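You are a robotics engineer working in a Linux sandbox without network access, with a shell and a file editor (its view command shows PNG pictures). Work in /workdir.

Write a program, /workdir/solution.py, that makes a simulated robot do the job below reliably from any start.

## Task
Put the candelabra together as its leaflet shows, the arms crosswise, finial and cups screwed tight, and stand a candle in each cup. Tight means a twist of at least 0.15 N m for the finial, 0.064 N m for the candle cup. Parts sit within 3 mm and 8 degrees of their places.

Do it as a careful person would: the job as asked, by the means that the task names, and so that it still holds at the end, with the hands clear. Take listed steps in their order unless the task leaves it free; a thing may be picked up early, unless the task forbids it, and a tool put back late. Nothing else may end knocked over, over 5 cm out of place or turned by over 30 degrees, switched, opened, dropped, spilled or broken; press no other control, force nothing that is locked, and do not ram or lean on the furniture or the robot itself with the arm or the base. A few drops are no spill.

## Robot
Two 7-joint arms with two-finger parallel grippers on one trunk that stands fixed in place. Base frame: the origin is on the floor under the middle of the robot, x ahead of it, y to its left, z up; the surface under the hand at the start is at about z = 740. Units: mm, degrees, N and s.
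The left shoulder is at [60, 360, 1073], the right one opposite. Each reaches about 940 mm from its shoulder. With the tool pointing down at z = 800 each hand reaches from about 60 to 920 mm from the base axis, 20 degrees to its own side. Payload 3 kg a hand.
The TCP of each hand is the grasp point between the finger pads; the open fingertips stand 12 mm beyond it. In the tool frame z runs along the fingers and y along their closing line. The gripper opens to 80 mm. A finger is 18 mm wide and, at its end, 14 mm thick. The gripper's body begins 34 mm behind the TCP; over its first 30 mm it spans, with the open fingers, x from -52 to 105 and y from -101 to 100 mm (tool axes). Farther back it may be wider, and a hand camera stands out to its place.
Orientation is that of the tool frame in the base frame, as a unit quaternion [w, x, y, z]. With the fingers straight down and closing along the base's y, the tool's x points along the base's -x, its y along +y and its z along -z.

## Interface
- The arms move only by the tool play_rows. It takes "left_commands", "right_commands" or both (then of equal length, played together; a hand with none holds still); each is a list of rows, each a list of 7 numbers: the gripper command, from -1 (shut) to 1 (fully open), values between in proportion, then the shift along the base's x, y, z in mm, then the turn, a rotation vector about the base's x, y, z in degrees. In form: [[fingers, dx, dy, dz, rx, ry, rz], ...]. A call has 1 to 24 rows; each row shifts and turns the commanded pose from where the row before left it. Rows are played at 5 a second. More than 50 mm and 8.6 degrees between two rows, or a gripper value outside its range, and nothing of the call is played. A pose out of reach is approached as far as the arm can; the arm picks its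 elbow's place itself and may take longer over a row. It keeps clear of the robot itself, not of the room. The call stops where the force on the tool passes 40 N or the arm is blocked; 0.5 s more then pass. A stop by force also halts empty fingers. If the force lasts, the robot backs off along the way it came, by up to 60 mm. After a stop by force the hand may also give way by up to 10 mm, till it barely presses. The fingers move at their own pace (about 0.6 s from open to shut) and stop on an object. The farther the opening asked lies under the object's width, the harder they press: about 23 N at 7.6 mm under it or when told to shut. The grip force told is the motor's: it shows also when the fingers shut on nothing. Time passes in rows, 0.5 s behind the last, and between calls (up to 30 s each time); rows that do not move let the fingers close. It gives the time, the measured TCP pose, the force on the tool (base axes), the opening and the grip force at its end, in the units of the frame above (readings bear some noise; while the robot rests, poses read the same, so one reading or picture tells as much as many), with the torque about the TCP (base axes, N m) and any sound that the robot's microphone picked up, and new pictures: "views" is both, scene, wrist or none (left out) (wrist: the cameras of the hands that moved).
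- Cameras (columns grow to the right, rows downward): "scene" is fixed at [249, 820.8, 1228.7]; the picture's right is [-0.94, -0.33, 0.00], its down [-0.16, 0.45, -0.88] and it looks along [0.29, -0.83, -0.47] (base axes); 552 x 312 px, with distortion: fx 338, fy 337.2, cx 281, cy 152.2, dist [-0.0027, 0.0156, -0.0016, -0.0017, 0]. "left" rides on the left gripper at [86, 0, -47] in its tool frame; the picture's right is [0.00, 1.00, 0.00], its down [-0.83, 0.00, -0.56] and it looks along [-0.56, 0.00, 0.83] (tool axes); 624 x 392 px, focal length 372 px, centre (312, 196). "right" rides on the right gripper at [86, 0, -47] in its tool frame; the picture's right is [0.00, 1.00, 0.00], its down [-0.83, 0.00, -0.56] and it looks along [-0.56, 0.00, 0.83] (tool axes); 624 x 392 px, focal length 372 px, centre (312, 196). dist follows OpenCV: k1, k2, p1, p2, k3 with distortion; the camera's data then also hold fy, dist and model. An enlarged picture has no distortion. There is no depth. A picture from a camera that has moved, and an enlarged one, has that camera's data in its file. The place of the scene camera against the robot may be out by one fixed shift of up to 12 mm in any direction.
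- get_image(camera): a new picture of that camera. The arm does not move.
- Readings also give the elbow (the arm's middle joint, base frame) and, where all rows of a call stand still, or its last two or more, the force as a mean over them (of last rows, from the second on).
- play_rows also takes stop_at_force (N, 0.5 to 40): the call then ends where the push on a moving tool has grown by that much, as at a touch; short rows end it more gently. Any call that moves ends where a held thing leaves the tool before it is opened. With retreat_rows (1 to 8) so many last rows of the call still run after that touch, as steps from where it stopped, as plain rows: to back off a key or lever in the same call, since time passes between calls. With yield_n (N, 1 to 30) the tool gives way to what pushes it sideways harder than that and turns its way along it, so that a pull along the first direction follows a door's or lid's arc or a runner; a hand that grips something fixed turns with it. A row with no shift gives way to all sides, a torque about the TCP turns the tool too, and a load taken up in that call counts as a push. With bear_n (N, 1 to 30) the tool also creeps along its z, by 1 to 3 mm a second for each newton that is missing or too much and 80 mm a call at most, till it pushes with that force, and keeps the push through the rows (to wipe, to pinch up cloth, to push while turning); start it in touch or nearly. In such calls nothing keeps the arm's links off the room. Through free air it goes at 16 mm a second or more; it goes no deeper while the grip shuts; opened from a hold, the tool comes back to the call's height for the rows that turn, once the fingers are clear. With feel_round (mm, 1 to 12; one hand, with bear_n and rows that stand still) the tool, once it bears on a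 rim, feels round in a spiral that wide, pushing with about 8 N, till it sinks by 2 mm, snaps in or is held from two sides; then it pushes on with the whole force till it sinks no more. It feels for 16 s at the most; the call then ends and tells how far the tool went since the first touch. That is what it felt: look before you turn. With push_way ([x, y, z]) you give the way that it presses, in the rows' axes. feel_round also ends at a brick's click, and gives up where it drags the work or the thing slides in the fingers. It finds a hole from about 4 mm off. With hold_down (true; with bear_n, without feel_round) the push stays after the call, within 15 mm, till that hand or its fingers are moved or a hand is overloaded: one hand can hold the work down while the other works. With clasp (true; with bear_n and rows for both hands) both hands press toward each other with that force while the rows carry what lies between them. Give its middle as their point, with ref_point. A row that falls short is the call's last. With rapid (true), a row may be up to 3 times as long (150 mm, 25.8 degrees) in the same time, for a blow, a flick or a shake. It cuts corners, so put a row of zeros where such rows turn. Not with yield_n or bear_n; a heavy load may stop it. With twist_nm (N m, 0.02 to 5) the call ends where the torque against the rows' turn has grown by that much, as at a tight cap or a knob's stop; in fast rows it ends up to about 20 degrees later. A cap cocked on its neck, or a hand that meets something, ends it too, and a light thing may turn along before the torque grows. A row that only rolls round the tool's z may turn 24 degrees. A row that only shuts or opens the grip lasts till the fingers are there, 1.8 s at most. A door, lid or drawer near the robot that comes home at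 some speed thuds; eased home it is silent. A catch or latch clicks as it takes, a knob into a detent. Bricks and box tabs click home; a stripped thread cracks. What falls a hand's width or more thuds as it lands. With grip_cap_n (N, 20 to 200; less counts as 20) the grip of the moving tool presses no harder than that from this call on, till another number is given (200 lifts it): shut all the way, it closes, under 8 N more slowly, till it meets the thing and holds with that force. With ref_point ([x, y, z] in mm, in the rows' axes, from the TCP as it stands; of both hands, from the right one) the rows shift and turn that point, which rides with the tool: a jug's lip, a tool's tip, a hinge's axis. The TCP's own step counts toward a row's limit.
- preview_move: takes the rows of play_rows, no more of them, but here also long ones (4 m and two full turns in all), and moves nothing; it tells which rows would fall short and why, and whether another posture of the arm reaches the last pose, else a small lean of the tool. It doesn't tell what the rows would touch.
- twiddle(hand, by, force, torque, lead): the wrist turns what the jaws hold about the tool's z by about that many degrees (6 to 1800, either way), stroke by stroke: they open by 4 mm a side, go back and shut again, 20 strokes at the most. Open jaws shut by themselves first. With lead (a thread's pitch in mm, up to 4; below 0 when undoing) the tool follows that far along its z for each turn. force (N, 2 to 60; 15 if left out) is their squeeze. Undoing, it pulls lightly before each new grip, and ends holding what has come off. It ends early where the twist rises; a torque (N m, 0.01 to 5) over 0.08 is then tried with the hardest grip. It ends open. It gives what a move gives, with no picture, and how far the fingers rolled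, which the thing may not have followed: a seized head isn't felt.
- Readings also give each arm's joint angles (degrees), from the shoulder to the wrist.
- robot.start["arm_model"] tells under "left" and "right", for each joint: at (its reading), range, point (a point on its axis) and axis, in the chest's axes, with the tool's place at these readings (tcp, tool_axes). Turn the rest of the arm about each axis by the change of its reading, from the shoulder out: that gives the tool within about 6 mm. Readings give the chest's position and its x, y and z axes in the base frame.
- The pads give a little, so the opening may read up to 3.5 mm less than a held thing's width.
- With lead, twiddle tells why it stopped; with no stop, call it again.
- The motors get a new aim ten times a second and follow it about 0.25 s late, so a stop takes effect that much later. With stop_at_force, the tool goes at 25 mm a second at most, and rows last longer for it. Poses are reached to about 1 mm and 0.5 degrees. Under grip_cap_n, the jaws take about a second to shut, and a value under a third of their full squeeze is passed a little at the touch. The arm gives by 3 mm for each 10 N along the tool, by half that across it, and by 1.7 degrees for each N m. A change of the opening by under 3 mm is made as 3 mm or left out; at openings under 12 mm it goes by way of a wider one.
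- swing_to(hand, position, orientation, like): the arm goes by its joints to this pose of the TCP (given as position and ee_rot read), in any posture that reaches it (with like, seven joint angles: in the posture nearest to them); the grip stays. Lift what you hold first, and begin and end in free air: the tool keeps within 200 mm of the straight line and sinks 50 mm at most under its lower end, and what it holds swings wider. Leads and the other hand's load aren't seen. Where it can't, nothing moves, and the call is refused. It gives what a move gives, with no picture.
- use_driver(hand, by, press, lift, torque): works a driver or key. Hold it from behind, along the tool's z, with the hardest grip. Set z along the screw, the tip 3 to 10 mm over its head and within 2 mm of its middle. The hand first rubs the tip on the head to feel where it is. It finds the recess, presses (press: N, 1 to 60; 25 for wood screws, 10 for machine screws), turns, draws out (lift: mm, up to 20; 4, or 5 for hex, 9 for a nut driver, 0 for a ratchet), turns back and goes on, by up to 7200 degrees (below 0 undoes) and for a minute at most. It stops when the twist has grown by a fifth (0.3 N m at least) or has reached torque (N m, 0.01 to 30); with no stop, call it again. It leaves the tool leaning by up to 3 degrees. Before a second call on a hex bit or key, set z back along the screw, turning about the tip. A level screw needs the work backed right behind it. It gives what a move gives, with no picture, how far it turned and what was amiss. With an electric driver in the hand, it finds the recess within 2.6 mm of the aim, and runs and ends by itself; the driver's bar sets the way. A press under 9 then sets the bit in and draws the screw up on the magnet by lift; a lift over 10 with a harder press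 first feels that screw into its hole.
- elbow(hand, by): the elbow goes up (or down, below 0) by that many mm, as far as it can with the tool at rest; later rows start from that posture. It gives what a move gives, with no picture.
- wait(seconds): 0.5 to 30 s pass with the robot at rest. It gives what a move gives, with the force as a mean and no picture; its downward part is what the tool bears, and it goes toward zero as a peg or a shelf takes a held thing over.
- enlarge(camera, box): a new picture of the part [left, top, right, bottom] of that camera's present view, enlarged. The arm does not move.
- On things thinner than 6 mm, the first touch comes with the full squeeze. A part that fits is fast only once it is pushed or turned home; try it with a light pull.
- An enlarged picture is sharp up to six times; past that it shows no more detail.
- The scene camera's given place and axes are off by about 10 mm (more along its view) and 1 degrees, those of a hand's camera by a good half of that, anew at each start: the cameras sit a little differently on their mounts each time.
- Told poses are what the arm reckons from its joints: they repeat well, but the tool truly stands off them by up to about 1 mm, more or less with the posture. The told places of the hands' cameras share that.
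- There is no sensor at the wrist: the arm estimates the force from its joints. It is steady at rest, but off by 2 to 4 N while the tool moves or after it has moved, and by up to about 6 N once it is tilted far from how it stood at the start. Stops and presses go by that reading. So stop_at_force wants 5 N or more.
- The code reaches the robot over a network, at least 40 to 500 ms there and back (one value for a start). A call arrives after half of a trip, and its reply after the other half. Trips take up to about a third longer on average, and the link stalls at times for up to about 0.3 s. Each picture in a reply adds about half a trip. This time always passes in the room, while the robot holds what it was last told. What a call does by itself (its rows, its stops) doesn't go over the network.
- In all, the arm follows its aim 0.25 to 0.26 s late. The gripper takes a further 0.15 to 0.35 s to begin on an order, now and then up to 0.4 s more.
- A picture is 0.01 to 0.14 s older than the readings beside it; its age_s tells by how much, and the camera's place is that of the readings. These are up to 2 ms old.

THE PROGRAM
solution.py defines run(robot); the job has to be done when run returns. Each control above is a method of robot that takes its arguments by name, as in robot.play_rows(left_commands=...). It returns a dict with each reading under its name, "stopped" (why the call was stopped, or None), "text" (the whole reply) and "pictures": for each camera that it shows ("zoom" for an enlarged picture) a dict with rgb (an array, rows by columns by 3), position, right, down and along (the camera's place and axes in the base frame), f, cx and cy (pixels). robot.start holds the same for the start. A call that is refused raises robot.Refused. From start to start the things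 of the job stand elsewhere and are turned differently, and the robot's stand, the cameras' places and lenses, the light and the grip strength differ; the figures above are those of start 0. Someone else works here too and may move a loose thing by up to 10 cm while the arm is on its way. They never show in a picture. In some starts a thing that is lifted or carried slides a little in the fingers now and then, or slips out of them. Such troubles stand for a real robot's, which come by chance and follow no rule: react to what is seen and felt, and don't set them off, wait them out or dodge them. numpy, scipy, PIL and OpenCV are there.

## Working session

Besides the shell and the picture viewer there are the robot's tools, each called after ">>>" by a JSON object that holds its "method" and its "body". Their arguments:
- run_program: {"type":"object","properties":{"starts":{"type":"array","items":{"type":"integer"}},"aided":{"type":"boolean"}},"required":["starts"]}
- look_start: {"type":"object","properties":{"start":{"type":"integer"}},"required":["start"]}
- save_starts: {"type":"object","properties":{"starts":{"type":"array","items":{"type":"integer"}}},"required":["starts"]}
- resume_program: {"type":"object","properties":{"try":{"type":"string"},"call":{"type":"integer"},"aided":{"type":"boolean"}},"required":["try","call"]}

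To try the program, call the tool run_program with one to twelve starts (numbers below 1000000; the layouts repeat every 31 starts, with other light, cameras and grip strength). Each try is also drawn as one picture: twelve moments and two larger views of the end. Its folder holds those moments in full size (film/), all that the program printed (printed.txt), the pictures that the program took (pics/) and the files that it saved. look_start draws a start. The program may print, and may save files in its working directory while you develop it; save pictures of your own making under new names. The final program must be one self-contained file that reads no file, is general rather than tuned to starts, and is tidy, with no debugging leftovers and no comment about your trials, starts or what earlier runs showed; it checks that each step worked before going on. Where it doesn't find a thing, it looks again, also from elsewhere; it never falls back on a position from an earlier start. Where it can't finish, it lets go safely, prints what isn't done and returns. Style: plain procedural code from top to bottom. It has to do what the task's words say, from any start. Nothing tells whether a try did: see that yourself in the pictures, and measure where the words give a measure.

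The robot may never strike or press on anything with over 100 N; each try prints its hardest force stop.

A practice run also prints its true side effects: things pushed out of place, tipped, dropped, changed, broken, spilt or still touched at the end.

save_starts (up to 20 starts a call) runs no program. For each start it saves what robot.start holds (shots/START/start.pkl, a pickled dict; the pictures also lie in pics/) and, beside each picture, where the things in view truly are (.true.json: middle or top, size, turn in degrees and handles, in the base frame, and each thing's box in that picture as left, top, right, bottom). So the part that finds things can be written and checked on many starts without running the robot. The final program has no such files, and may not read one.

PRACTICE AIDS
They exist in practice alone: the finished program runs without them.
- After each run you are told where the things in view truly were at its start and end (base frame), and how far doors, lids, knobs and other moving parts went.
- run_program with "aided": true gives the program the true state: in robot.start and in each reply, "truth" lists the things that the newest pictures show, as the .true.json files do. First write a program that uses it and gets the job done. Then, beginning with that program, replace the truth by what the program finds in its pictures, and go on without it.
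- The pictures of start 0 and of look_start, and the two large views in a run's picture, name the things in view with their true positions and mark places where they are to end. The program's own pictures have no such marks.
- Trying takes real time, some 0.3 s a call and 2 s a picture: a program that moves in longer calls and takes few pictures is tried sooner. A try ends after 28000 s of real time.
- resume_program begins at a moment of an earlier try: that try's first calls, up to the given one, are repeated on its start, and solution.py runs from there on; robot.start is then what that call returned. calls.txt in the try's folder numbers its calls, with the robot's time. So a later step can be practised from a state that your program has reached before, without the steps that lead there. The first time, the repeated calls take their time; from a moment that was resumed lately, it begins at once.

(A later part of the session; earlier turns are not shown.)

>>> {"method": "run_program", "body": {"starts": [43,57,40,31,32,33,35,37,38,39,41,42], "aided": true}}

```text
start 43: the program ran to its end; ended at 1386 s after 939 calls; force stops 0; side effects: none; picture: runs/026_start43/film.png
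truly, at the start (base frame, mm): candelabra foot middle [635.0, -69.0, 813.0], turned -77.0 degrees; bell cover middle [716.0, 142.0, 758.0], turned 63.0 degrees; long arm middle [443.0, 328.0, 752.0], turned 179.0 degrees; black bead middle [535.0, 95.0, 758.0], turned 134.0 degrees; short arm middle [758.0, -48.0, 751.0], turned 85.0 degrees; collar middle [738.0, 258.0, 746.0], turned 26.0 degrees; votive candle middle [699.0, -210.0, 763.0], turned 177.0 degrees; votive candle middle [445.0, -579.0, 763.0], turned 39.0 degrees; votive candle middle [408.0, -303.0, 763.0], turned -136.0 degrees; votive candle middle [815.0, -383.0, 763.0], turned -107.0 degrees; finial middle [478.0, 161.0, 753.0], turned 177.0 degrees; candle cup middle [530.0, -243.0, 759.0], turned 111.0 degrees; candle cup middle [723.0, -561.0, 759.0], turned 4.0 degrees; candle cup middle [488.0, -76.0, 759.0], turned 16.0 degrees; candle cup middle [677.0, -380.0, 759.0], turned -78.0 degrees
truly, at the end (base frame, mm): candelabra foot middle [550.0, -61.0, 813.0], turned -90.0 degrees; bell cover middle [550.0, -61.0, 778.0], turned 65.0 degrees; long arm middle [443.0, 328.0, 752.0], turned 179.0 degrees; black bead middle [535.0, 95.0, 758.0], turned 134.0 degrees; short arm middle [747.0, -18.0, 751.0], turned 80.0 degrees; collar middle [738.0, 258.0, 746.0], turned 26.0 degrees; votive candle middle [639.0, -201.0, 763.0], turned -179.0 degrees; votive candle middle [445.0, -579.0, 763.0], turned 39.0 degrees; votive candle middle [408.0, -303.0, 763.0], turned -136.0 degrees; votive candle middle [815.0, -383.0, 763.0], turned -107.0 degrees; finial middle [478.0, 161.0, 753.0], turned 177.0 degrees; candle cup middle [530.0, -243.0, 759.0], turned 111.0 degrees; candle cup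 middle [723.0, -561.0, 759.0], turned 4.0 degrees; candle cup middle [440.0, -181.0, 759.0], turned 16.0 degrees; candle cup middle [677.0, -380.0, 759.0], turned -78.0 degrees
setback: the bell cover is not in its place
setback: the hand met something on its way to the short arm
setback: the post is not where it was seen
setback: the post has moved
setback: the foot is not where it was
setback: the foot is not where it was
setback: the foot is not where it was
not finished, as the foot is not where it was; not in place: 1 x bell cover, 1 x long arm, 1 x bead, 1 x short arm, 1 x collar, 1 x finial, 4 x cup, 4 x candle

start 57: the program ran to its end; ended at 1857 s after 882 calls; force stops 0; side effects: none; picture: runs/026_start57/film.png
truly, at the start (base frame, mm): candelabra foot middle [725.0, -40.0, 813.0], turned -90.0 degrees; bell cover middle [607.0, 321.0, 758.0], turned -30.0 degrees; long arm middle [743.0, 220.0, 752.0], turned 178.0 degrees; black bead middle [431.0, 103.0, 758.0], turned -135.0 degrees; short arm middle [730.0, 143.0, 751.0], turned 173.0 degrees; collar middle [560.0, 171.0, 746.0], turned 50.0 degrees; votive candle middle [802.0, -271.0, 763.0], turned -131.0 degrees; votive candle middle [567.0, -282.0, 763.0], turned 59.0 degrees; votive candle middle [956.0, -322.0, 763.0], turned 158.0 degrees; votive candle middle [595.0, -47.0, 763.0], turned -112.0 degrees; finial middle [792.0, 355.0, 753.0], turned -127.0 degrees; candle cup middle [730.0, -316.0, 759.0], turned 49.0 degrees; candle cup middle [775.0, -166.0, 759.0], turned -168.0 degrees; candle cup middle [551.0, -116.0, 759.0], turned 99.0 degrees; candle cup middle [840.0, 27.0, 759.0], turned 159.0 degrees
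truly, at the end (base frame, mm): candelabra foot middle [600.0, -33.0, 812.0], turned -102.0 degrees; bell cover middle [600.0, -34.0, 778.0], turned -45.0 degrees; long arm middle [600.0, -33.0, 808.0], turned 170.0 degrees; black bead middle [599.0, -32.0, 828.0], turned -143.0 degrees; short arm middle [600.0, -33.0, 857.0], turned -101.0 degrees; collar middle [601.0, -33.0, 866.0], turned 34.0 degrees; votive candle middle [613.0, 31.0, 899.0], turned -60.0 degrees; votive candle middle [501.0, -15.0, 850.0], turned -18.0 degrees; votive candle middle [956.0, -322.0, 763.0], turned 158.0 degrees; votive candle middle [699.0, -52.0, 850.0], turned 126.0 degrees; finial middle [600.0, -33.0, 896.0], turned -118.0 degrees; candle cup middle [612.0, 30.0, 879.0], turned -19.0 degrees; candle cup middle [502.0, -15.0, 830.0], turned 5.0 degrees; candle cup middle [699.0, -51.0, 830.0], turned -179.0 degrees; candle cup middle [589.0, -96.0, 879.0], turned -78.0 degrees
setback: the foot is not where it was
setback: the candle is not where it was seen
setback: the foot is not where it was
setback: there is no way to take the candle
setback: there is no way to take the candle
setback: there is no way to take the candle
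setback: there is no way to take the candle
setback: there is no way to take the candle
setback: there is no way to take the candle
setback: there is no way to take the candle
not finished, as there is no way to take the candle; not in place: 1 x candle

start 40: the program ran to its end; ended at 1703 s after 784 calls; force stops 0; side effects: none; picture: runs/026_start40/film.png
truly, at the start (base frame, mm): candelabra foot middle [576.0, -145.0, 813.0], turned -18.0 degrees; bell cover middle [631.0, 309.0, 758.0], turned 102.0 degrees; long arm middle [390.0, 228.0, 752.0], turned -97.0 degrees; black bead middle [824.0, 239.0, 758.0], turned 70.0 degrees; short arm middle [688.0, 54.0, 751.0], turned 86.0 degrees; collar middle [783.0, 112.0, 746.0], turned 117.0 degrees; votive candle middle [787.0, -215.0, 763.0], turned 58.0 degrees; votive candle middle [623.0, -264.0, 763.0], turned -80.0 degrees; votive candle middle [590.0, -335.0, 763.0], turned 31.0 degrees; votive candle middle [758.0, -42.0, 763.0], turned 130.0 degrees; finial middle [657.0, 196.0, 753.0], turned -29.0 degrees; candle cup middle [378.0, -233.0, 759.0], turned -178.0 degrees; candle cup middle [841.0, -427.0, 759.0], turned 103.0 degrees; candle cup middle [539.0, 14.0, 759.0], turned -21.0 degrees; candle cup middle [746.0, -537.0, 759.0], turned 15.0 degrees; candelabra leaflet middle [937.0, -52.0, 873.0], turned -88.0 degrees
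truly, at the end (base frame, mm): candelabra foot middle [550.0, -120.0, 812.0], turned -1.0 degrees; bell cover middle [550.0, -120.0, 778.0], turned 104.0 degrees; long arm middle [550.0, -120.0, 808.0], turned 178.0 degrees; black bead middle [550.0, -120.0, 828.0], turned -173.0 degrees; short arm middle [551.0, -120.0, 857.0], turned 88.0 degrees; collar middle [550.0, -120.0, 866.0], turned 117.0 degrees; votive candle middle [549.0, -185.0, 899.0], turned 176.0 degrees; votive candle middle [650.0, -124.0, 850.0], turned 8.0 degrees; votive candle middle [449.0, -117.0, 850.0], turned -151.0 degrees; votive candle middle [553.0, -55.0, 899.0], turned 69.0 degrees; finial middle [550.0, -120.0, 896.0], turned -176.0 degrees; candle cup middle [548.0, -184.0, 879.0], turned -172.0 degrees; candle cup middle [450.0, -117.0, 830.0], turned 8.0 degrees; candle cup middle [650.0, -123.0, 830.0], turned -117.0 degrees; candle cup middle [553.0, -56.0, 879.0], turned 65.0 degrees
setback: the foot is not where it was
setback: the fingers missed the finial
the candelabra is complete

start 31: the program ran to its end; ended at 609 s after 354 calls; force stops 0; side effects: none; picture: runs/026_start31/film.png
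truly, at the start (base frame, mm): candelabra foot middle [473.0, -125.0, 813.0], turned 38.0 degrees; bell cover middle [663.0, 113.0, 758.0], turned -69.0 degrees; long arm middle [793.0, 25.0, 752.0], turned -80.0 degrees; black bead middle [414.0, 169.0, 758.0], turned -18.0 degrees; short arm middle [491.0, 376.0, 751.0], turned -131.0 degrees; collar middle [911.0, 215.0, 746.0], turned -116.0 degrees; votive candle middle [700.0, -264.0, 763.0], turned -98.0 degrees; votive candle middle [646.0, -329.0, 763.0], turned 46.0 degrees; votive candle middle [707.0, -431.0, 763.0], turned 80.0 degrees; votive candle middle [642.0, -516.0, 763.0], turned 11.0 degrees; finial middle [629.0, 307.0, 753.0], turned 16.0 degrees; candle cup middle [600.0, 27.0, 759.0], turned -20.0 degrees; candle cup middle [568.0, -259.0, 759.0], turned -1.0 degrees; candle cup middle [425.0, -412.0, 759.0], turned -144.0 degrees; candle cup middle [767.0, -146.0, 759.0], turned -3.0 degrees
truly, at the end (base frame, mm): candelabra foot middle [491.0, -121.0, 813.0], turned 0.0 degrees; bell cover middle [491.0, -120.0, 778.0], turned -66.0 degrees; long arm middle [491.0, -121.0, 808.0], turned -178.0 degrees; black bead middle [491.0, -121.0, 828.0], turned -16.0 degrees; short arm middle [491.0, -121.0, 857.0], turned -88.0 degrees; collar middle [963.0, 235.0, 746.0], turned -119.0 degrees; votive candle middle [700.0, -264.0, 763.0], turned -98.0 degrees; votive candle middle [646.0, -329.0, 763.0], turned 46.0 degrees; votive candle middle [707.0, -431.0, 763.0], turned 80.0 degrees; votive candle middle [642.0, -516.0, 763.0], turned 11.0 degrees; finial middle [629.0, 307.0, 753.0], turned 16.0 degrees; candle cup middle [600.0, 27.0, 759.0], turned -20.0 degrees; candle cup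 middle [568.0, -259.0, 759.0], turned -1.0 degrees; candle cup middle [425.0, -412.0, 759.0], turned -144.0 degrees; candle cup middle [767.0, -146.0, 759.0], turned -3.0 degrees
setback: the fingers missed the long arm
setback: the fingers missed the long arm
setback: the fingers missed the collar
setback: there is no way to take the collar
setback: there is no way to take the collar
setback: there is no way to take the collar
setback: there is no way to take the collar
setback: there is no way to take the collar
setback: there is no way to take the collar
not finished, as there is no way to take the collar; not in place: 1 x collar, 1 x finial, 4 x cup, 4 x candle

start 32: the program ran to its end; ended at 1766 s after 848 calls; force stops 0; side effects: none; picture: runs/026_start32/film.png
truly, at the start (base frame, mm): candelabra foot middle [585.0, -59.0, 813.0], turned -85.0 degrees; bell cover middle [415.0, 210.0, 758.0], turned -14.0 degrees; long arm middle [770.0, 230.0, 752.0], turned -90.0 degrees; black bead middle [749.0, 428.0, 758.0], turned 143.0 degrees; short arm middle [632.0, 177.0, 751.0], turned 1.0 degrees; collar middle [724.0, -72.0, 746.0], turned -10.0 degrees; votive candle middle [765.0, -362.0, 763.0], turned 138.0 degrees; votive candle middle [717.0, -479.0, 763.0], turned -37.0 degrees; votive candle middle [628.0, -264.0, 763.0], turned -25.0 degrees; votive candle middle [783.0, -497.0, 763.0], turned 104.0 degrees; finial middle [624.0, 268.0, 753.0], turned -56.0 degrees; candle cup middle [609.0, -379.0, 759.0], turned 122.0 degrees; candle cup middle [645.0, -196.0, 759.0], turned 77.0 degrees; candle cup middle [791.0, -216.0, 759.0], turned 38.0 degrees; candle cup middle [733.0, -137.0, 759.0], turned -128.0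 degrees
truly, at the end (base frame, mm): candelabra foot middle [521.0, -64.0, 812.0], turned -91.0 degrees; bell cover middle [522.0, -64.0, 778.0], turned -23.0 degrees; long arm middle [522.0, -64.0, 808.0], turned -1.0 degrees; black bead middle [521.0, -64.0, 828.0], turned 143.0 degrees; short arm middle [521.0, -64.0, 857.0], turned -90.0 degrees; collar middle [521.0, -64.0, 866.0], turned -12.0 degrees; votive candle middle [421.0, -64.0, 850.0], turned -43.0 degrees; votive candle middle [522.0, 1.0, 899.0], turned -88.0 degrees; votive candle middle [622.0, -65.0, 850.0], turned 55.0 degrees; votive candle middle [521.0, -129.0, 899.0], turned -97.0 degrees; finial middle [521.0, -64.0, 896.0], turned -97.0 degrees; candle cup middle [521.0, -128.0, 879.0], turned 110.0 degrees; candle cup middle [622.0, -65.0, 830.0], turned 167.0 degrees; candle cup middle [522.0, 0.0, 879.0], turned -33.0 degrees; candle cup middle [422.0, -64.0, 830.0], turned 40.0 degrees
setback: the long arm is not where it was seen
the candelabra is complete

start 33: the program ran to its end; ended at 486 s after 325 calls; force stops 0; side effects: none; picture: runs/026_start33/film.png
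truly, at the start (base frame, mm): candelabra foot middle [501.0, 171.0, 813.0], turned -179.0 degrees; bell cover middle [715.0, -22.0, 758.0], turned -119.0 degrees; long arm middle [697.0, 181.0, 752.0], turned -90.0 degrees; black bead middle [773.0, 359.0, 758.0], turned 75.0 degrees; short arm middle [615.0, 123.0, 751.0], turned -90.0 degrees; collar middle [639.0, 413.0, 746.0], turned 131.0 degrees; votive candle middle [674.0, -173.0, 763.0], turned -31.0 degrees; votive candle middle [540.0, -201.0, 763.0], turned -160.0 degrees; votive candle middle [603.0, -336.0, 763.0], turned 108.0 degrees; votive candle middle [518.0, -409.0, 763.0], turned -28.0 degrees; finial middle [611.0, 273.0, 753.0], turned 123.0 degrees; candle cup middle [570.0, -23.0, 759.0], turned -74.0 degrees; candle cup middle [695.0, -403.0, 759.0], turned -133.0 degrees; candle cup middle [679.0, -478.0, 759.0], turned 93.0 degrees; candle cup middle [586.0, -136.0, 759.0], turned -5.0 degrees
truly, at the end (base frame, mm): candelabra foot middle [491.0, 121.0, 812.0], turned 180.0 degrees; bell cover middle [490.0, 121.0, 778.0], turned -121.0 degrees; long arm middle [491.0, 121.0, 808.0], turned -178.0 degrees; black bead middle [491.0, 120.0, 828.0], turned 79.0 degrees; short arm middle [491.0, 121.0, 857.0], turned -88.0 degrees; collar middle [491.0, 120.0, 866.0], turned 126.0 degrees; votive candle middle [674.0, -173.0, 763.0], turned -31.0 degrees; votive candle middle [540.0, -201.0, 763.0], turned -160.0 degrees; votive candle middle [603.0, -336.0, 763.0], turned 108.0 degrees; votive candle middle [518.0, -409.0, 763.0], turned -28.0 degrees; finial middle [620.0, 261.0, 764.0], turned 79.0 degrees; candle cup middle [570.0, -23.0, 759.0], turned -74.0 degrees; candle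 cup middle [695.0, -403.0, 759.0], turned -133.0 degrees; candle cup middle [679.0, -478.0, 759.0], turned 93.0 degrees; candle cup middle [586.0, -136.0, 759.0], turned -5.0 degrees
setback: the left hand finds no free way
setback: the left hand finds no free way
setback: the left hand finds no free way
setback: the left hand finds no free way
setback: the left hand finds no free way
setback: the left hand finds no free way
setback: the left hand finds no free way
not finished, as the left hand finds no free way; not in place: 1 x finial, 4 x cup, 4 x candle
the left hand has stopped: the left hand finds no free way

start 35: the program ran to its end; ended at 2478 s after 1059 calls; force stops 0; side effects: none; picture: runs/026_start35/film.png
truly, at the start (base frame, mm): candelabra foot middle [792.0, -81.0, 813.0], turned 101.0 degrees; bell cover middle [810.0, 152.0, 758.0], turned -56.0 degrees; long arm middle [534.0, -30.0, 752.0], turned 106.0 degrees; black bead middle [669.0, -61.0, 758.0], turned 52.0 degrees; short arm middle [687.0, 108.0, 751.0], turned -100.0 degrees; collar middle [803.0, 243.0, 746.0], turned 169.0 degrees; votive candle middle [626.0, -259.0, 763.0], turned 118.0 degrees; votive candle middle [690.0, -408.0, 763.0], turned -20.0 degrees; votive candle middle [549.0, -473.0, 763.0], turned 48.0 degrees; votive candle middle [750.0, -234.0, 763.0], turned -102.0 degrees; finial middle [481.0, 196.0, 753.0], turned -12.0 degrees; candle cup middle [766.0, 41.0, 759.0], turned 94.0 degrees; candle cup middle [791.0, -405.0, 759.0], turned 56.0 degrees; candle cup middle [780.0, -305.0, 759.0], turned -55.0 degrees; candle cup middle [489.0, -202.0, 759.0], turned 163.0 degrees
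truly, at the end (base frame, mm): candelabra foot middle [520.0, 30.0, 812.0], turned 89.0 degrees; bell cover middle [520.0, 30.0, 778.0], turned -56.0 degrees; long arm middle [520.0, 30.0, 808.0], turned -178.0 degrees; black bead middle [521.0, 29.0, 828.0], turned -94.0 degrees; short arm middle [520.0, 30.0, 857.0], turned -89.0 degrees; collar middle [520.0, 30.0, 866.0], turned 25.0 degrees; votive candle middle [621.0, 33.0, 850.0], turned -130.0 degrees; votive candle middle [518.0, 95.0, 899.0], turned -68.0 degrees; votive candle middle [522.0, -35.0, 899.0], turned -170.0 degrees; votive candle middle [420.0, 27.0, 850.0], turned 80.0 degrees; finial middle [520.0, 30.0, 896.0], turned -47.0 degrees; candle cup middle [620.0, 33.0, 830.0], turned -173.0 degrees; candle cup middle [522.0, -34.0, 879.0], turned 51.0 degrees; candle cup middle [519.0, 94.0, 879.0], turned -90.0 degrees; candle cup middle [420.0, 27.0, 830.0], turned -28.0 degrees
setback: the bead slipped out of the fingers
setback: the bead can't be taken from above
setback: the bead is not where it was seen
setback: the bead has moved
setback: the bead is not where it was seen
setback: the collar slipped out of the fingers
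setback: the candle slipped out of the fingers
the candelabra is complete

start 37: the program ran to its end; ended at 1526 s after 863 calls; force stops 0; side effects: none; picture: runs/026_start37/film.png
truly, at the start (base frame, mm): candelabra foot middle [796.0, -29.0, 813.0], turned -76.0 degrees; bell cover middle [736.0, 334.0, 758.0], turned 113.0 degrees; long arm middle [829.0, 234.0, 752.0], turned -98.0 degrees; black bead middle [596.0, -28.0, 758.0], turned -170.0 degrees; short arm middle [634.0, 359.0, 751.0], turned 99.0 degrees; collar middle [506.0, 26.0, 746.0], turned -21.0 degrees; votive candle middle [782.0, -440.0, 763.0], turned -157.0 degrees; votive candle middle [683.0, -276.0, 763.0], turned -22.0 degrees; votive candle middle [537.0, -209.0, 763.0], turned -161.0 degrees; votive candle middle [796.0, -335.0, 763.0], turned -92.0 degrees; finial middle [672.0, 46.0, 753.0], turned -53.0 degrees; candle cup middle [747.0, -220.0, 759.0], turned 94.0 degrees; candle cup middle [488.0, -280.0, 759.0], turned -145.0 degrees; candle cup middle [667.0, -109.0, 759.0], turned 67.0 degrees; candle cup middle [816.0, -227.0, 759.0], turned 129.0 degrees
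truly, at the end (base frame, mm): candelabra foot middle [490.0, 119.0, 812.0], turned -179.0 degrees; bell cover middle [489.0, 120.0, 778.0], turned 106.0 degrees; long arm middle [490.0, 119.0, 808.0], turned 180.0 degrees; black bead middle [490.0, 119.0, 828.0], turned -171.0 degrees; short arm middle [490.0, 119.0, 857.0], turned 85.0 degrees; collar middle [490.0, 120.0, 866.0], turned -24.0 degrees; votive candle middle [683.0, -276.0, 763.0], turned -22.0 degrees; votive candle middle [537.0, -209.0, 763.0], turned -161.0 degrees; votive candle middle [796.0, -335.0, 763.0], turned -92.0 degrees; finial middle [679.0, -18.0, 753.0], turned -113.0 degrees; candle cup middle [747.0, -220.0, 759.0], turned 94.0 degrees; candle cup middle [488.0, -280.0, 759.0], turned -145.0 degrees; candle cup middle [667.0, -109.0, 759.0], turned 67.0 degrees; candle cup middle [816.0, -227.0, 759.0], turned 129.0 degrees
setback: the collar slipped out of the fingers
setback: the collar slipped out of the fingers
setback: the hand met something on its way to the finial
setback: the finial can't be taken from above
setback: the finial can't be taken from above
setback: the finial has moved
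setback: the hand met something on its way to the finial
setback: the hand met something on its way to the finial
setback: the finial can't be taken from above
not finished, as the finial can't be taken from above; not in place: 1 x finial, 4 x cup, 4 x candle

start 38: the program ran to its end; ended at 2370 s after 1187 calls; force stops 0; side effects: none; picture: runs/026_start38/film.png
truly, at the start (base frame, mm): candelabra foot middle [740.0, -83.0, 813.0], turned 11.0 degrees; bell cover middle [503.0, -109.0, 758.0], turned -56.0 degrees; long arm middle [908.0, 260.0, 752.0], turned -18.0 degrees; black bead middle [685.0, 319.0, 758.0], turned 16.0 degrees; short arm middle [718.0, 142.0, 751.0], turned 92.0 degrees; collar middle [615.0, 159.0, 746.0], turned 57.0 degrees; votive candle middle [726.0, -332.0, 763.0], turned -147.0 degrees; votive candle middle [629.0, -487.0, 763.0], turned 78.0 degrees; votive candle middle [403.0, -288.0, 763.0], turned 59.0 degrees; votive candle middle [625.0, -208.0, 763.0], turned 92.0 degrees; finial middle [416.0, 123.0, 753.0], turned -78.0 degrees; candle cup middle [625.0, 77.0, 759.0], turned -86.0 degrees; candle cup middle [614.0, -146.0, 759.0], turned -17.0 degrees; candle cup middle [597.0, -40.0, 759.0], turned 97.0 degrees; candle cup middle [525.0, -229.0, 759.0], turned -19.0 degrees; candelabra leaflet middle [942.0, -30.0, 873.0], turned -92.0 degrees
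truly, at the end (base frame, mm): candelabra foot middle [547.0, 3.0, 812.0], turned -5.0 degrees; bell cover middle [546.0, 3.0, 778.0], turned -62.0 degrees; long arm middle [547.0, 2.0, 808.0], turned 177.0 degrees; black bead middle [547.0, 3.0, 828.0], turned 21.0 degrees; short arm middle [547.0, 3.0, 857.0], turned 87.0 degrees; collar middle [547.0, 2.0, 866.0], turned 48.0 degrees; votive candle middle [543.0, -62.0, 899.0], turned -10.0 degrees; votive candle middle [549.0, 67.0, 899.0], turned -26.0 degrees; votive candle middle [446.0, 8.0, 850.0], turned -123.0 degrees; votive candle middle [647.0, -3.0, 850.0], turned 169.0 degrees; finial middle [547.0, 3.0, 896.0], turned -65.0 degrees; candle cup middle [447.0, 8.0, 830.0], turned 8.0 degrees; candle cup middle [647.0, -3.0, 830.0], turned 67.0 degrees; candle cup middle [550.0, 67.0, 879.0], turned -44.0 degrees; candle cup middle [544.0, -61.0, 879.0], turned -22.0 degrees
setback: the cup is not where it was seen
setback: the long arm is not where it was seen
setback: the foot is not where it was
setback: the candle is not where it was seen
setback: the candle does not go on
the candelabra is complete

start 39: the program ran to its end; ended at 1515 s after 882 calls; force stops 0; side effects: none; picture: runs/026_start39/film.png
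truly, at the start (base frame, mm): candelabra foot middle [679.0, -106.0, 813.0], turned 8.0 degrees; bell cover middle [504.0, 174.0, 758.0], turned -52.0 degrees; long arm middle [602.0, 379.0, 752.0], turned -124.0 degrees; black bead middle [348.0, 226.0, 758.0], turned 164.0 degrees; short arm middle [692.0, 164.0, 751.0], turned 46.0 degrees; collar middle [521.0, 47.0, 746.0], turned 87.0 degrees; votive candle middle [536.0, -240.0, 763.0], turned -29.0 degrees; votive candle middle [611.0, -226.0, 763.0], turned 56.0 degrees; votive candle middle [713.0, -547.0, 763.0], turned -1.0 degrees; votive candle middle [648.0, -297.0, 763.0], turned -95.0 degrees; finial middle [689.0, 15.0, 753.0], turned 50.0 degrees; candle cup middle [376.0, -170.0, 759.0], turned -119.0 degrees; candle cup middle [543.0, -56.0, 759.0], turned 168.0 degrees; candle cup middle [740.0, -393.0, 759.0], turned -52.0 degrees; candle cup middle [739.0, -277.0, 759.0], turned 39.0 degrees
truly, at the end (base frame, mm): candelabra foot middle [520.0, -59.0, 813.0], turned 0.0 degrees; bell cover middle [521.0, -60.0, 778.0], turned -50.0 degrees; long arm middle [520.0, -60.0, 808.0], turned -180.0 degrees; black bead middle [520.0, -60.0, 828.0], turned 164.0 degrees; short arm middle [520.0, -59.0, 857.0], turned 90.0 degrees; collar middle [520.0, -59.0, 866.0], turned 90.0 degrees; votive candle middle [536.0, -240.0, 763.0], turned -29.0 degrees; votive candle middle [611.0, -226.0, 763.0], turned 56.0 degrees; votive candle middle [713.0, -547.0, 763.0], turned -1.0 degrees; votive candle middle [648.0, -297.0, 763.0], turned -95.0 degrees; finial middle [721.0, 40.0, 753.0], turned 109.0 degrees; candle cup middle [376.0, -170.0, 759.0], turned -119.0 degrees; candle cup middle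 [401.0, 60.0, 759.0], turned 167.0 degrees; candle cup middle [740.0, -393.0, 759.0], turned -52.0 degrees; candle cup middle [739.0, -277.0, 759.0], turned 39.0 degrees
setback: stopped in row 2 (left hand): the arm was blocked (forearm on something outside); the commanded pose is now the measured one
setback: the finial can't be taken from above
setback: the finial has moved
setback: the hand met something on its way to the finial
setback: the finial can't be taken from above
setback: the finial can't be taken from above
setback: the finial can't be taken from above
not finished, as the finial can't be taken from above; not in place: 1 x finial, 4 x cup, 4 x candle

start 41: the program ran to its end; ended at 1486 s after 992 calls; force stops 1, the hardest at 40 N; side effects: none; picture: runs/026_start41/film.png
truly, at the start (base frame, mm): candelabra foot middle [613.0, -17.0, 813.0], turned -114.0 degrees; bell cover middle [466.0, 106.0, 758.0], turned 11.0 degrees; long arm middle [781.0, 164.0, 752.0], turned 71.0 degrees; black bead middle [827.0, 338.0, 758.0], turned -27.0 degrees; short arm middle [643.0, 253.0, 751.0], turned -88.0 degrees; collar middle [555.0, 216.0, 746.0], turned -103.0 degrees; votive candle middle [509.0, -405.0, 763.0], turned 125.0 degrees; votive candle middle [778.0, -330.0, 763.0], turned -2.0 degrees; votive candle middle [695.0, -463.0, 763.0], turned 86.0 degrees; votive candle middle [468.0, -107.0, 763.0], turned -177.0 degrees; finial middle [722.0, 422.0, 753.0], turned -26.0 degrees; candle cup middle [623.0, -261.0, 759.0], turned -91.0 degrees; candle cup middle [862.0, -353.0, 759.0], turned 13.0 degrees; candle cup middle [514.0, -309.0, 759.0], turned 28.0 degrees; candle cup middle [705.0, -221.0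, 759.0], turned -108.0 degrees
truly, at the end (base frame, mm): candelabra foot middle [611.0, 1.0, 812.0], turned -90.0 degrees; bell cover middle [611.0, 0.0, 778.0], turned 12.0 degrees; long arm middle [611.0, 0.0, 808.0], turned 0.0 degrees; black bead middle [611.0, 1.0, 828.0], turned -23.0 degrees; short arm middle [610.0, 0.0, 857.0], turned -90.0 degrees; collar middle [610.0, 1.0, 866.0], turned -115.0 degrees; votive candle middle [509.0, -405.0, 763.0], turned 125.0 degrees; votive candle middle [778.0, -330.0, 763.0], turned -2.0 degrees; votive candle middle [695.0, -463.0, 763.0], turned 86.0 degrees; votive candle middle [468.0, -107.0, 763.0], turned -177.0 degrees; finial middle [722.0, 420.0, 753.0], turned 35.0 degrees; candle cup middle [623.0, -261.0, 759.0], turned -91.0 degrees; candle cup middle [862.0, -353.0, 759.0], turned 13.0 degrees; candle cup middle [514.0, -309.0, 759.0], turned 28.0 degrees; candle cup middle [705.0, -221.0, 759.0], turned -108.0 degrees
setback: the long arm does not go on
setback: the long arm is not where it was seen
setback: the left hand finds no free way
setback: the finial slipped out of the fingers
setback: the finial can't be taken from above
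setback: the finial can't be taken from above
setback: the finial can't be taken from above
setback: the finial slipped out of the fingers
setback: the finial can't be taken from above
not finished, as the finial can't be taken from above; not in place: 1 x finial, 4 x cup, 4 x candle

start 42: the program ran to its end; ended at 1207 s after 755 calls; force stops 0; side effects: none; picture: runs/026_start42/film.png
truly, at the start (base frame, mm): candelabra foot middle [646.0, -25.0, 813.0], turned -178.0 degrees; bell cover middle [564.0, -222.0, 758.0], turned 109.0 degrees; long arm middle [839.0, 264.0, 752.0], turned 1.0 degrees; black bead middle [754.0, 30.0, 758.0], turned -154.0 degrees; short arm middle [540.0, 139.0, 751.0], turned -162.0 degrees; collar middle [699.0, 159.0, 746.0], turned 33.0 degrees; votive candle middle [858.0, -328.0, 763.0], turned -177.0 degrees; votive candle middle [373.0, -419.0, 763.0], turned 34.0 degrees; votive candle middle [621.0, -372.0, 763.0], turned -114.0 degrees; votive candle middle [656.0, -441.0, 763.0], turned -15.0 degrees; finial middle [515.0, -72.0, 753.0], turned 55.0 degrees; candle cup middle [652.0, -259.0, 759.0], turned 126.0 degrees; candle cup middle [743.0, -326.0, 759.0], turned 69.0 degrees; candle cup middle [449.0, -325.0, 759.0], turned 109.0 degrees; candle cup middle [614.0, -543.0, 759.0], turned 78.0 degrees; candelabra leaflet middle [899.0, -76.0, 873.0], turned -92.0 degrees
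truly, at the end (base frame, mm): candelabra foot middle [610.0, 31.0, 813.0], turned 180.0 degrees; bell cover middle [610.0, 31.0, 778.0], turned 107.0 degrees; long arm middle [610.0, 31.0, 808.0], turned 1.0 degrees; black bead middle [610.0, 31.0, 828.0], turned -160.0 degrees; collar middle [699.0, 159.0, 746.0], turned 33.0 degrees; votive candle middle [858.0, -328.0, 763.0], turned -177.0 degrees; votive candle middle [373.0, -419.0, 763.0], turned 34.0 degrees; votive candle middle [621.0, -372.0, 763.0], turned -114.0 degrees; votive candle middle [656.0, -441.0, 763.0], turned -15.0 degrees; finial middle [515.0, -72.0, 753.0], turned 55.0 degrees; candle cup middle [652.0, -259.0, 759.0], turned 126.0 degrees; candle cup middle [743.0, -326.0, 759.0], turned 69.0 degrees; candle cup middle [449.0, -325.0, 759.0], turned 109.0 degrees
setback: the foot is not where it was
setback: the short arm slipped out of the fingers
setback: the short arm is not found
setback: the short arm is not found
setback: the short arm is not found
setback: the short arm is not found
setback: the short arm is not found
not finished, as the short arm is not found; not in place: 1 x short arm, 1 x collar, 1 x finial, 4 x cup, 4 x candle
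```

```bash
cd /workdir; cat > dev/lf.sh <<'EOF'
#!/bin/bash
# lf.sh RUN PATTERN [count]: log from the first line matching the pattern on
awk -v p="$2" '$0~p{f=1} f' /workdir/runs/$1/log.txt | grep -vE "elbow|   fit (post|long arm|short arm) (0\.[789]|1\.0)|  truth a foot|stopped in row.*force on" | cut -c1-${W:-140} | head -${3:-30}
EOF
chmod +x dev/lf.sh; dev/lf.sh 026_start39 "CHECKPOINT collar" 34; echo; dev/lf.sh 026_start41 "CHECKPOINT collar" 26; echo;  dev/lf.sh 026_start33 "CHECKPOINT collar" 8
```

```text
#325 t486 CHECKPOINT collar
#325 t486 shift finial left <704.3,33.5,754.7 y-129.6 t92.0> <743.1,48.6,754.7 y-159.6 t92.0>
#328 t490    fit finial 0.83 [0.7, 0.0, -0.2] <705.0,33.5,754.5 y-130.4 t91.7>
#333 t499 width finial left 26.30 26.90 [-130.3, 0.1, -1.3]
#337 t503    grip finial [1.0, 1.0, 0.0, 0.0, 0.14] [0.0, 0.0, -0.2] free 1.00 [1.1, 0.4, 0.8] 90.92
#340 t510 set down finial -1.00
#342 t513 shift finial left <743.2,47.9,754.7 y-159.6 t92.0> <640.0,80.0,740.0 y-128.2 t0.0>
#344 t520    reply ['the left forearm leant on something, up to 26 N']
#345 t523    reply ['the left forearm leant on something, up to 26 N']
#346 t524    fit finial 0.83 [-2.5, 2.1, -0.9] <740.7,50.0,753.8 y-159.7 t90.6>
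#347 t524    reply ['the left forearm leant on something, up to 44 N', 'hardest press of base, trunk or arm so far: 43 N', 'stopped in row 2
#347 t525 PRINT setback: stopped in row 2 (left hand): the arm was blocked (forearm on something outside); the commanded pose is now the mea
#348 t525    reply ['the left forearm leant on something, up to 15 N', 'hardest press of base, trunk or arm so far: 43 N']
#349 t528    reply ['hardest press of base, trunk or arm so far: 43 N']
#350 t531    reply ['hardest press of base, trunk or arm so far: 43 N']
#352 t532    reply ['hardest press of base, trunk or arm so far: 43 N']
#353 t535    reply ['hardest press of base, trunk or arm so far: 43 N']
#354 t536 shift finial left <740.7,50.0,753.8 y-159.7 t90.6> <743.1,48.6,753.8 y-159.7 t90.6>
#355 t536    reply ['hardest press of base, trunk or arm so far: 43 N']
#356 t546    reply ['hardest press of base, trunk or arm so far: 43 N']
#357 t547    fit finial 0.87 [1.7, 0.7, 0.6] <742.4,50.7,754.4 y-159.8 t91.5>
#358 t547    reply ['hardest press of base, trunk or arm so far: 43 N']
#359 t548    reply ['hardest press of base, trunk or arm so far: 43 N']
#360 t549    reply ['hardest press of base, trunk or arm so far: 43 N']
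#361 t550    reply ['hardest press of base, trunk or arm so far: 43 N']
#362 t554    reply ['hardest press of base, trunk or arm so far: 43 N']
#362 t555 width finial left 25.50 26.60 [-159.6, -0.7, -0.2]
#363 t555    reply ['hardest press of base, trunk or arm so far: 43 N']
#364 t557    reply ['hardest press of base, trunk or arm so far: 43 N']
#365 t558    reply ['hardest press of base, trunk or arm so far: 43 N']
#366 t560    grip finial [1.0, 1.0, 0.42, 0.0, 0.15] [0.0, 0.0, -0.5] free 1.00 [0.9, 0.4, 0.5] 89.83
#367 t560    reply ['hardest press of base, trunk or arm so far: 43 N']
#368 t561    reply ['hardest press of base, trunk or arm so far: 43 N']
#369 t566 set down finial -0.40

#398 t550 CHECKPOINT collar
#398 t550 shift finial left <744.0,411.7,753.3 y154.0 t89.6> <733.8,399.6,753.3 y124.0 t89.6>
#403 t557    fit finial 0.78 [-0.7, 0.1, 1.3] <743.3,411.9,754.6 y153.8 t91.8>
#408 t565 width finial left 25.90 42.60 [-25.9, 2.0, 2.0]
#412 t570    grip finial [0.5, 0.0, 0.0, 0.0, 0.0] [-0.0, -0.0, 2.4] free 0.77 [-1.1, -0.7, 2.4] 89.23
#415 t576 set down finial 2.10
#417 t579 shift finial left <734.5,398.9,753.3 y124.0 t89.6> <720.0,420.0,740.0 y95.9 t0.0>
#417 t579 PRINT setback: the left hand finds no free way
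#424 t590 shift finial left <734.5,398.9,753.3 y124.0 t89.6> <733.8,399.6,753.3 y124.0 t89.6>
#427 t596    fit finial 0.86 [3.5, 2.7, 1.0] <738.0,401.6,754.4 y123.8 t91.4>
#432 t604 width finial left 25.40 43.50 [-55.7, 1.5, 1.3]
#436 t609    grip finial [0.75, 0.0, 0.0, 0.0, 0.0] [0.0, 0.0, 1.6] free 0.83 [0.7, 0.5, 1.7] 89.34
#439 t615 set down finial 1.50
#441 t618 shift finial left <734.5,399.9,753.3 y124.0 t89.6> <733.8,399.6,753.3 y124.0 t89.6>
#444 t622    fit finial 0.90 [-0.9, 0.4, 1.1] <733.5,400.2,754.4 y124.2 t91.4>
#449 t630 width finial left 25.50 43.10 [-56.0, 1.8, 2.0]
#453 t634    grip finial [0.75, 0.0, 0.0, 0.0, 0.0] [0.0, 0.0, 2.0] free 0.83 [0.9, 0.6, 2.0] 89.71
#456 t641 set down finial 1.90
#458 t644 shift finial left <734.8,400.1,753.3 y124.0 t89.6> <733.8,399.6,753.3 y124.0 t89.6>
#461 t648    fit finial 0.90 [-0.9, 0.1, 1.2] <733.9,400.3,754.5 y123.9 t91.6>
#466 t656 width finial left 25.50 43.10 [-55.9, 2.2, 2.0]
#470 t660    grip finial [0.67, 0.0, 0.0, 0.0, 0.0] [0.0, 0.0, 1.7] free 0.83 [0.4, 0.2, 1.6] 89.42
#473 t667 set down finial 2.40
#475 t670 shift finial left <734.8,400.3,753.3 y124.0 t89.6> <733.8,399.6,753.3 y124.0 t89.6>
#478 t675    fit finial 0.90 [-0.5, 0.3, 1.0] <734.3,400.7,754.3 y124.3 t91.3>
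#483 t684 width finial left 25.50 42.80 [-56.0, 1.5, 1.7]

#282 t400 CHECKPOINT collar
#282 t400 shift finial left <597.7,293.1,753.8 y-56.8 t90.6> <595.4,278.6,753.8 y3.2 t90.6>
#285 t409    fit finial 0.96 [-0.1, 0.3, 0.6] <597.6,293.4,754.5 y-57.0 t91.6>
#289 t416 width finial left 26.10 35.70 [-57.0, -0.7, -0.6]
#293 t421    grip finial [1.0, 1.0, 0.71, 0.0, 0.0] [-0.0, -0.1, -0.7] free 1.00 [-1.4, -0.2, 0.5] 89.12
#296 t428 set down finial -0.60
#298 t431 shift finial left <595.7,278.4,753.8 y3.2 t90.6> <620.0,260.0,740.0 y-116.1 t0.0>
#302 t441    fit finial 0.84 [1.9, -3.1, -0.3] <597.6,275.3,753.5 y2.9 t90.0>
```

```bash
cd /workdir; cat > dev/jl.sh <<'EOF'
#!/bin/bash
# jl.sh RUN from to
awk -v a=$2 -v b=$3 '$1>=a && $1<=b' /workdir/runs/$1/joints.txt | sed -E 's/([0-9])\.[0-9]([],])/\1\2/g; s/, /,/g; s/play_ //' | cut -c1-130
EOF
chmod +x dev/jl.sh; dev/jl.sh 026_start39 341 349; echo; dev/jl.sh 026_start33 297 325 | tail -12;  dev/lf.sh 026_start33 "#302 " 12; ls runs/026_start39/film
```

```text
341 l 511 [716,37,752] [-159,-0,0] e [353,250,1168] j [18,59,11,76,-13,46,-127] F [0,-0,1] 0.0 w 50.2
342 l 513 [715,37,812] [-159,-0,0] e [341,257,1204] j [17,52,12,80,-13,50,-127] F [1,0,-0] -0.4 w 50.2
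343 l 520 [693,28,815] [-10,24,-0] e [262,162,1236] j [51,46,-22,103,25,11,4] F [-0,-1,-1] 0.02 w 50.2
344 l 523 [689,26,812] [20,30,-0] e [204,89,1184] j [73,60,-46,100,31,21,42] F [-2,-2,0] -0.02 w 50.2
347 l 525 [693,24,810] [20,28,0] e [209,91,1183] j [72,60,-46,98,30,23,41] F [-1,-2,0] -0.14 w 50.2
348 l 528 [666,15,862] [20,28,0] e [176,93,1222] j [79,53,-51,105,28,25,43] F [-0,-2,-1] -0.16 w 50.2
349 l 531 [590,14,1038] [0,0,-0] e [160,203,1341] j [78,24,-51,102,20,64,20] F [0,-0,-1] -0.34 w 50.2

314 l 466 [621,264,781] [63,-60,0] e [356,374,1210] j [-1,51,-4,93,51,85,29] F [1,2,-0] 0.23 w 25.5
315 l 468 [622,264,769] [63,-60,0] e [360,374,1202] j [-2,52,-4,92,51,84,29] F [-0,3,1] 0.45 w 25.5
316 l 470 [622,264,769] [63,-60,0] e [360,374,1202] j [-2,52,-4,92,51,84,29] F [-0,3,1] 0.45 w 50.5
317 l 471 [645,310,798] [63,-60,0] e [360,395,1197] j [-5,53,-6,85,48,91,31] F [1,3,0] 0.29 w 50.5
318 l 474 [669,357,827] [63,-60,0] e [362,417,1185] j [-9,56,-6,76,46,98,33] F [0,1,0] 0.36 w 50.5
319 l 478 [693,404,856] [63,-60,0] e [364,441,1159] j [-13,60,-6,63,45,106,37] F [0,2,0] 0.31 w 50.5
320 l 481 [718,451,885] [63,-60,0] e [366,473,1087] j [-19,73,-4,36,45,118,45] F [1,3,0] 0.3 w 50.5
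321 l 482 [719,455,888] [63,-60,0] e [364,479,1066] j [-22,76,2,29,41,119,48] F [1,2,0] 0.19 w 50.5
322 l 483 [719,456,888] [63,-60,0] e [364,479,1060] j [-22,78,2,27,41,120,49] F [0,2,-0] 0.34 w 50.5
323 l 484 [718,460,891] [63,-60,0] e [363,480,1054] j [-22,79,3,25,40,121,49] F [0,3,-0] 0.26 w 50.5
324 l 485 [718,463,893] [62,-60,-0] e [363,481,1057] j [-23,78,4,26,39,120,49] F [0,2,0] 0.32 w 50.5
325 r 486 [439,-420,1070] [90,0,-0] e [-19,-351,1390] j [-8,-29,-1,148,0,61,-99] F [0,-0,-1] 0.06 w 80.0
#302 t441    fit finial 0.84 [1.9, -3.1, -0.3] <597.6,275.3,753.5 y2.9 t90.0>
#307 t449 width finial left 25.50 36.20 [-177.3, 29.3, 0.7]
#312 t462    grip finial [0.93, 0.79, 0.71, 0.71, 0.0] [0.0, 0.0, -1.0] free 0.80 [0.1, -0.2, -1.8] 0.23
#315 t468 set down finial 0.10
#317 t471 PRINT setback: the left hand finds no free way
#318 t474 PRINT setback: the left hand finds no free way
#319 t478 PRINT setback: the left hand finds no free way
#320 t481 PRINT setback: the left hand finds no free way
#321 t481    reply ['left hand out of reach, approached as far as the arm can: row 2 (row 2: the arm is stretched; short by 4.0 mm and 0.0 d
#321 t482 PRINT setback: the left hand finds no free way
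#322 t482    reply ['left hand out of reach, approached as far as the arm can: row 1 (row 1: the arm is stretched; short by 4.0 mm and 0.0 d
#322 t483 PRINT setback: the left hand finds no free way
00_0s.png
01_46s.png
02_96s.png
03_153s.png
04_239s.png
05_366s.png
06_502s.png
07_690s.png
08_853s.png
09_1055s.png
10_1233s.png
11_1515s.png
```

```bash
cd /workdir; for r in 37 39 41; do echo == $r; dev/lf.sh 026_start$r "CHECKPOINT collar" 400 | grep -vE "hardest|grip finial|set down" | grep -B3 -E "PRINT setback: the (hand met|finial has|finial slip|left hand)" | cut -c1-125 | head -24; done
```

```text
== 37
#446 t722 width finial right 26.00 28.00 [127.0, 1.8, -0.3]
#455 t738 shift finial right <702.0,-9.2,753.9 y156.9 t90.6> <460.0,-80.0,740.0 y-173.0 t0.0>
#459 t750    fit finial 0.86 [1.4, 3.3, -0.1] <703.4,-5.9,753.7 y156.7 t90.3>
#463 t758 PRINT setback: the hand met something on its way to the finial
--
#675 t1153 PRINT setback: the finial can't be taken from above
#682 t1167 shift finial right <702.8,-7.8,753.7 y156.7 t90.3> <702.6,-9.7,753.7 y156.7 t90.3>
#685 t1175    fit finial 0.95 [-3.4, -6.2, 0.6] <699.4,-14.0,754.3 y157.1 t91.3>
#685 t1175 PRINT setback: the finial has moved
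#692 t1189 shift finial right <699.4,-14.0,754.2 y157.1 t91.3> <460.0,-80.0,740.0 y-172.9 t0.0>
#695 t1199    fit finial 0.81 [-0.7, 0.6, -0.5] <698.7,-13.4,753.8 y156.9 t90.5>
#697 t1202 PRINT setback: the hand met something on its way to the finial
--
#729 t1262 width finial right 25.60 27.70 [156.9, -16.4, -0.3]
#738 t1278 shift finial right <702.1,-29.7,753.8 y156.9 t90.5> <460.0,-80.0,740.0 y-173.1 t0.0>
#742 t1291    fit finial 0.80 [-0.9, 0.6, 0.0] <701.2,-29.1,753.8 y156.9 t90.6>
#746 t1296 PRINT setback: the hand met something on its way to the finial
== 39
#529 t869 width finial left 25.50 26.80 [-159.5, -0.9, 0.2]
#538 t884 shift finial left <743.9,46.5,753.8 y-159.7 t90.6> <743.1,48.6,753.8 y-159.7 t90.6>
#541 t892    fit finial 0.88 [-2.3, 6.7, 0.7] <741.7,53.1,754.5 y-160.2 t91.7>
#541 t892 PRINT setback: the finial has moved
#548 t905 shift finial left <741.7,53.1,754.5 y-160.2 t91.7> <640.0,100.0,740.0 y-130.2 t0.0>
#551 t911    fit finial 0.78 [-1.4, -0.6, -0.8] <740.3,52.6,753.7 y-160.5 t90.4>
#553 t914 PRINT setback: the hand met something on its way to the finial
== 41
#403 t557    fit finial 0.78 [-0.7, 0.1, 1.3] <743.3,411.9,754.6 y153.8 t91.8>
#408 t565 width finial left 25.90 42.60 [-25.9, 2.0, 2.0]
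#417 t579 shift finial left <734.5,398.9,753.3 y124.0 t89.6> <720.0,420.0,740.0 y95.9 t0.0>
#417 t579 PRINT setback: the left hand finds no free way
--
#512 t729    fit finial 0.91 [-1.8, -0.1, 1.1] <732.5,400.4,754.4 y123.8 t91.5>
#517 t737 width finial left 25.50 43.60 [-56.6, 2.0, 1.9]
#518 t737    reply ['stopped in row 4 (left hand): the held thing left the tool; the commanded pose is now the measured one']
#518 t738 PRINT setback: the finial slipped out of the fingers
--
#872 t1290    fit finial 0.87 [-2.2, 0.3, -0.1] <732.0,401.0,754.2 y123.9 t91.1>
#877 t1298 width finial left 25.50 43.40 [-56.2, -0.2, 3.5]
#879 t1300    reply ['stopped in row 3 (left hand): the held thing left the tool; the commanded pose is now the measured one'
#879 t1300 PRINT setback: the finial slipped out of the fingers
```

```bash
cd /workdir; for r in 31 40; do echo == $r; dev/lf.sh 026_start$r "site" 400 | grep -vE "hardest|   grip|set down" | grep -B3 -E "PRINT setback: the (fingers|foot)" | cut -c1-125 | head -24; done; echo; dev/lf.sh 026_start43 "site" 400 | grep -vE "hardest|set down" | grep -B6 -E "PRINT setback" | cut -c1-125 | head -50
```

```text
== 31
#149 t253 CHECKPOINT bell cover
#149 t253 shift long arm left <791.8,24.9,740.0 y100.1 t0.0> <720.0,40.0,740.0 y70.1 t0.0>
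#158 t270 width long arm left 33.00 25.80 [-52.1, 29.8, -0.0]
#158 t270 PRINT setback: the fingers missed the long arm
#166 t284 shift long arm left <791.7,25.2,740.0 y100.2 t0.0> <720.0,40.0,740.0 y100.2 t0.0>
#174 t300 width long arm left 33.00 25.90 [-51.8, 15.0, -0.0]
#174 t300 PRINT setback: the fingers missed the long arm
--
#302 t517 shift collar left <909.8,215.6,740.0 y164.0 t0.0> <720.0,200.0,740.0 y104.0 t0.0>
#307 t530    fit collar 1.00 [0.7, 0.2, 0.0] <910.5,215.8,740.0 y164.0 t0.0>
#312 t540 width collar left 0.00 20.00 [129.6, -45.1, -0.9]
#312 t540 PRINT setback: the fingers missed the collar
== 40
#206 t320    fit bead 0.81 [-0.5, 0.4, 0.0] <823.8,239.5,740.0 y0.0 t0.0>
#211 t329 width bead left 36.80 31.50 [-189.9, 0.1, 0.0]
#219 t340    fit post 0.52 none None
#219 t340 PRINT setback: the foot is not where it was
--
#314 t487 shift finial left <677.8,183.8,754.3 y150.5 t91.3> <660.0,200.0,740.0 y91.1 t0.0>
#320 t497    fit finial 0.88 [0.2, -0.3, -0.3] <678.1,183.6,753.9 y150.6 t90.7>
#325 t505 width finial left 0.00 24.90 [-29.7, 29.6, 0.6]
#325 t505 PRINT setback: the fingers missed the finial

#164 t249    fit bell cover 0.00 none None
#164 t249 seated bell cover None
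#167 t251    fit bell cover 0.00 none None
#167 t251 seated bell cover None
#170 t255    fit bell cover 0.00 none None
#170 t255 seated bell cover None
#170 t255 PRINT setback: the bell cover is not in its place
--
#278 t406    found {'bell cover': 1}
#278 t406 site <566.1,-67.1,740.0 y0.1 t0.0>
#278 t406 drag short arm right <753.1,-112.0,768.5 y180.0 t180.0> [-17.5, 30.3, 0.0]
#286 t422 width short arm right 4.60 24.90 [-0.1, -0.0, 0.1]
#291 t428 shift short arm left <747.1,-17.8,740.0 y80.1 t0.0> <720.0,120.0,740.0 y80.1 t0.0>
#301 t444    reply ['the left forearm leant on something, up to 25 N', 'stopped in row 10 (left hand): the arm was blocked (f
#301 t447 PRINT setback: the hand met something on its way to the short arm
--
#308 t460    found candle <611.7,-166.8,740.0 y0.0 t0.0> 0.59 {'bell cover': 1, 'candle': 1}
#366 t537    found {'bell cover': 1}
#410 t601    found {'bell cover': 1}
#410 t601 site <520.0,-30.0,740.0 y0.0 t0.0>
#410 t601 shift post right <566.1,-67.1,740.0 y0.1 t0.0> <520.0,-30.0,740.0 y0.0 t0.0>
#415 t609    fit post 0.10 none None
#415 t609 PRINT setback: the post is not where it was seen
--
#480 t701    found {'bell cover': 1}
#524 t769    fit post 0.49 none None
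#524 t769    found {'bell cover': 1}
#524 t769 site <520.0,-30.0,740.0 y0.0 t0.0>
#524 t769 shift post right <566.1,-67.1,740.0 y0.1 t0.0> <520.0,-30.0,740.0 y0.0 t0.0>
#530 t786    fit post 0.64 [-16.4, 6.6, 0.0] <549.7,-60.5,740.0 y2.1 t0.0>
#530 t786 PRINT setback: the post has moved
--
#640 t945 site <549.7,-60.5,740.0 y2.1 t0.0>
#640 t945 shift candle right <611.7,-166.8,740.0 y0.0 t0.0> <640.0,-200.0,740.0 y0.0 t0.0>
#644 t961    fit candle 0.83 [-0.0, 1.5, 0.0] <611.6,-165.3,740.0 y0.0 t0.0>
#649 t969 width candle right 35.20 25.00 [90.0, -0.0, 0.0]
#653 t974    grip candle [1.0, 1.0, 0.5, 0.45, 0.39] [-0.1, -0.1, 0.8] free 0.98 [-0.1, -0.3, 1.4] 0.75
#677 t1009    fit post 0.53 none None
#677 t1009 PRINT setback: the foot is not where it was
--
#684 t1022    found {'bell cover': 1}
#742 t1100    fit post 0.55 [0.5, -0.6, 0.0] <550.2,-61.0,740.0 y3.0 t0.0>
#742 t1100    found {'bell cover': 1}
#787 t1170    found {'bell cover': 1}
#787 t1170 site <550.2,-61.0,740.0 y3.0 t0.0>
#804 t1194    fit post 0.50 none None
#804 t1194 PRINT setback: the foot is not where it was
#811 t1206    fit post 0.60 [0.0, -0.0, 0.0] <550.3,-61.1,740.0 y-1.6 t0.0>
#811 t1206    found {'bell cover': 1}
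#870 t1285    found {'bell cover': 1}
```

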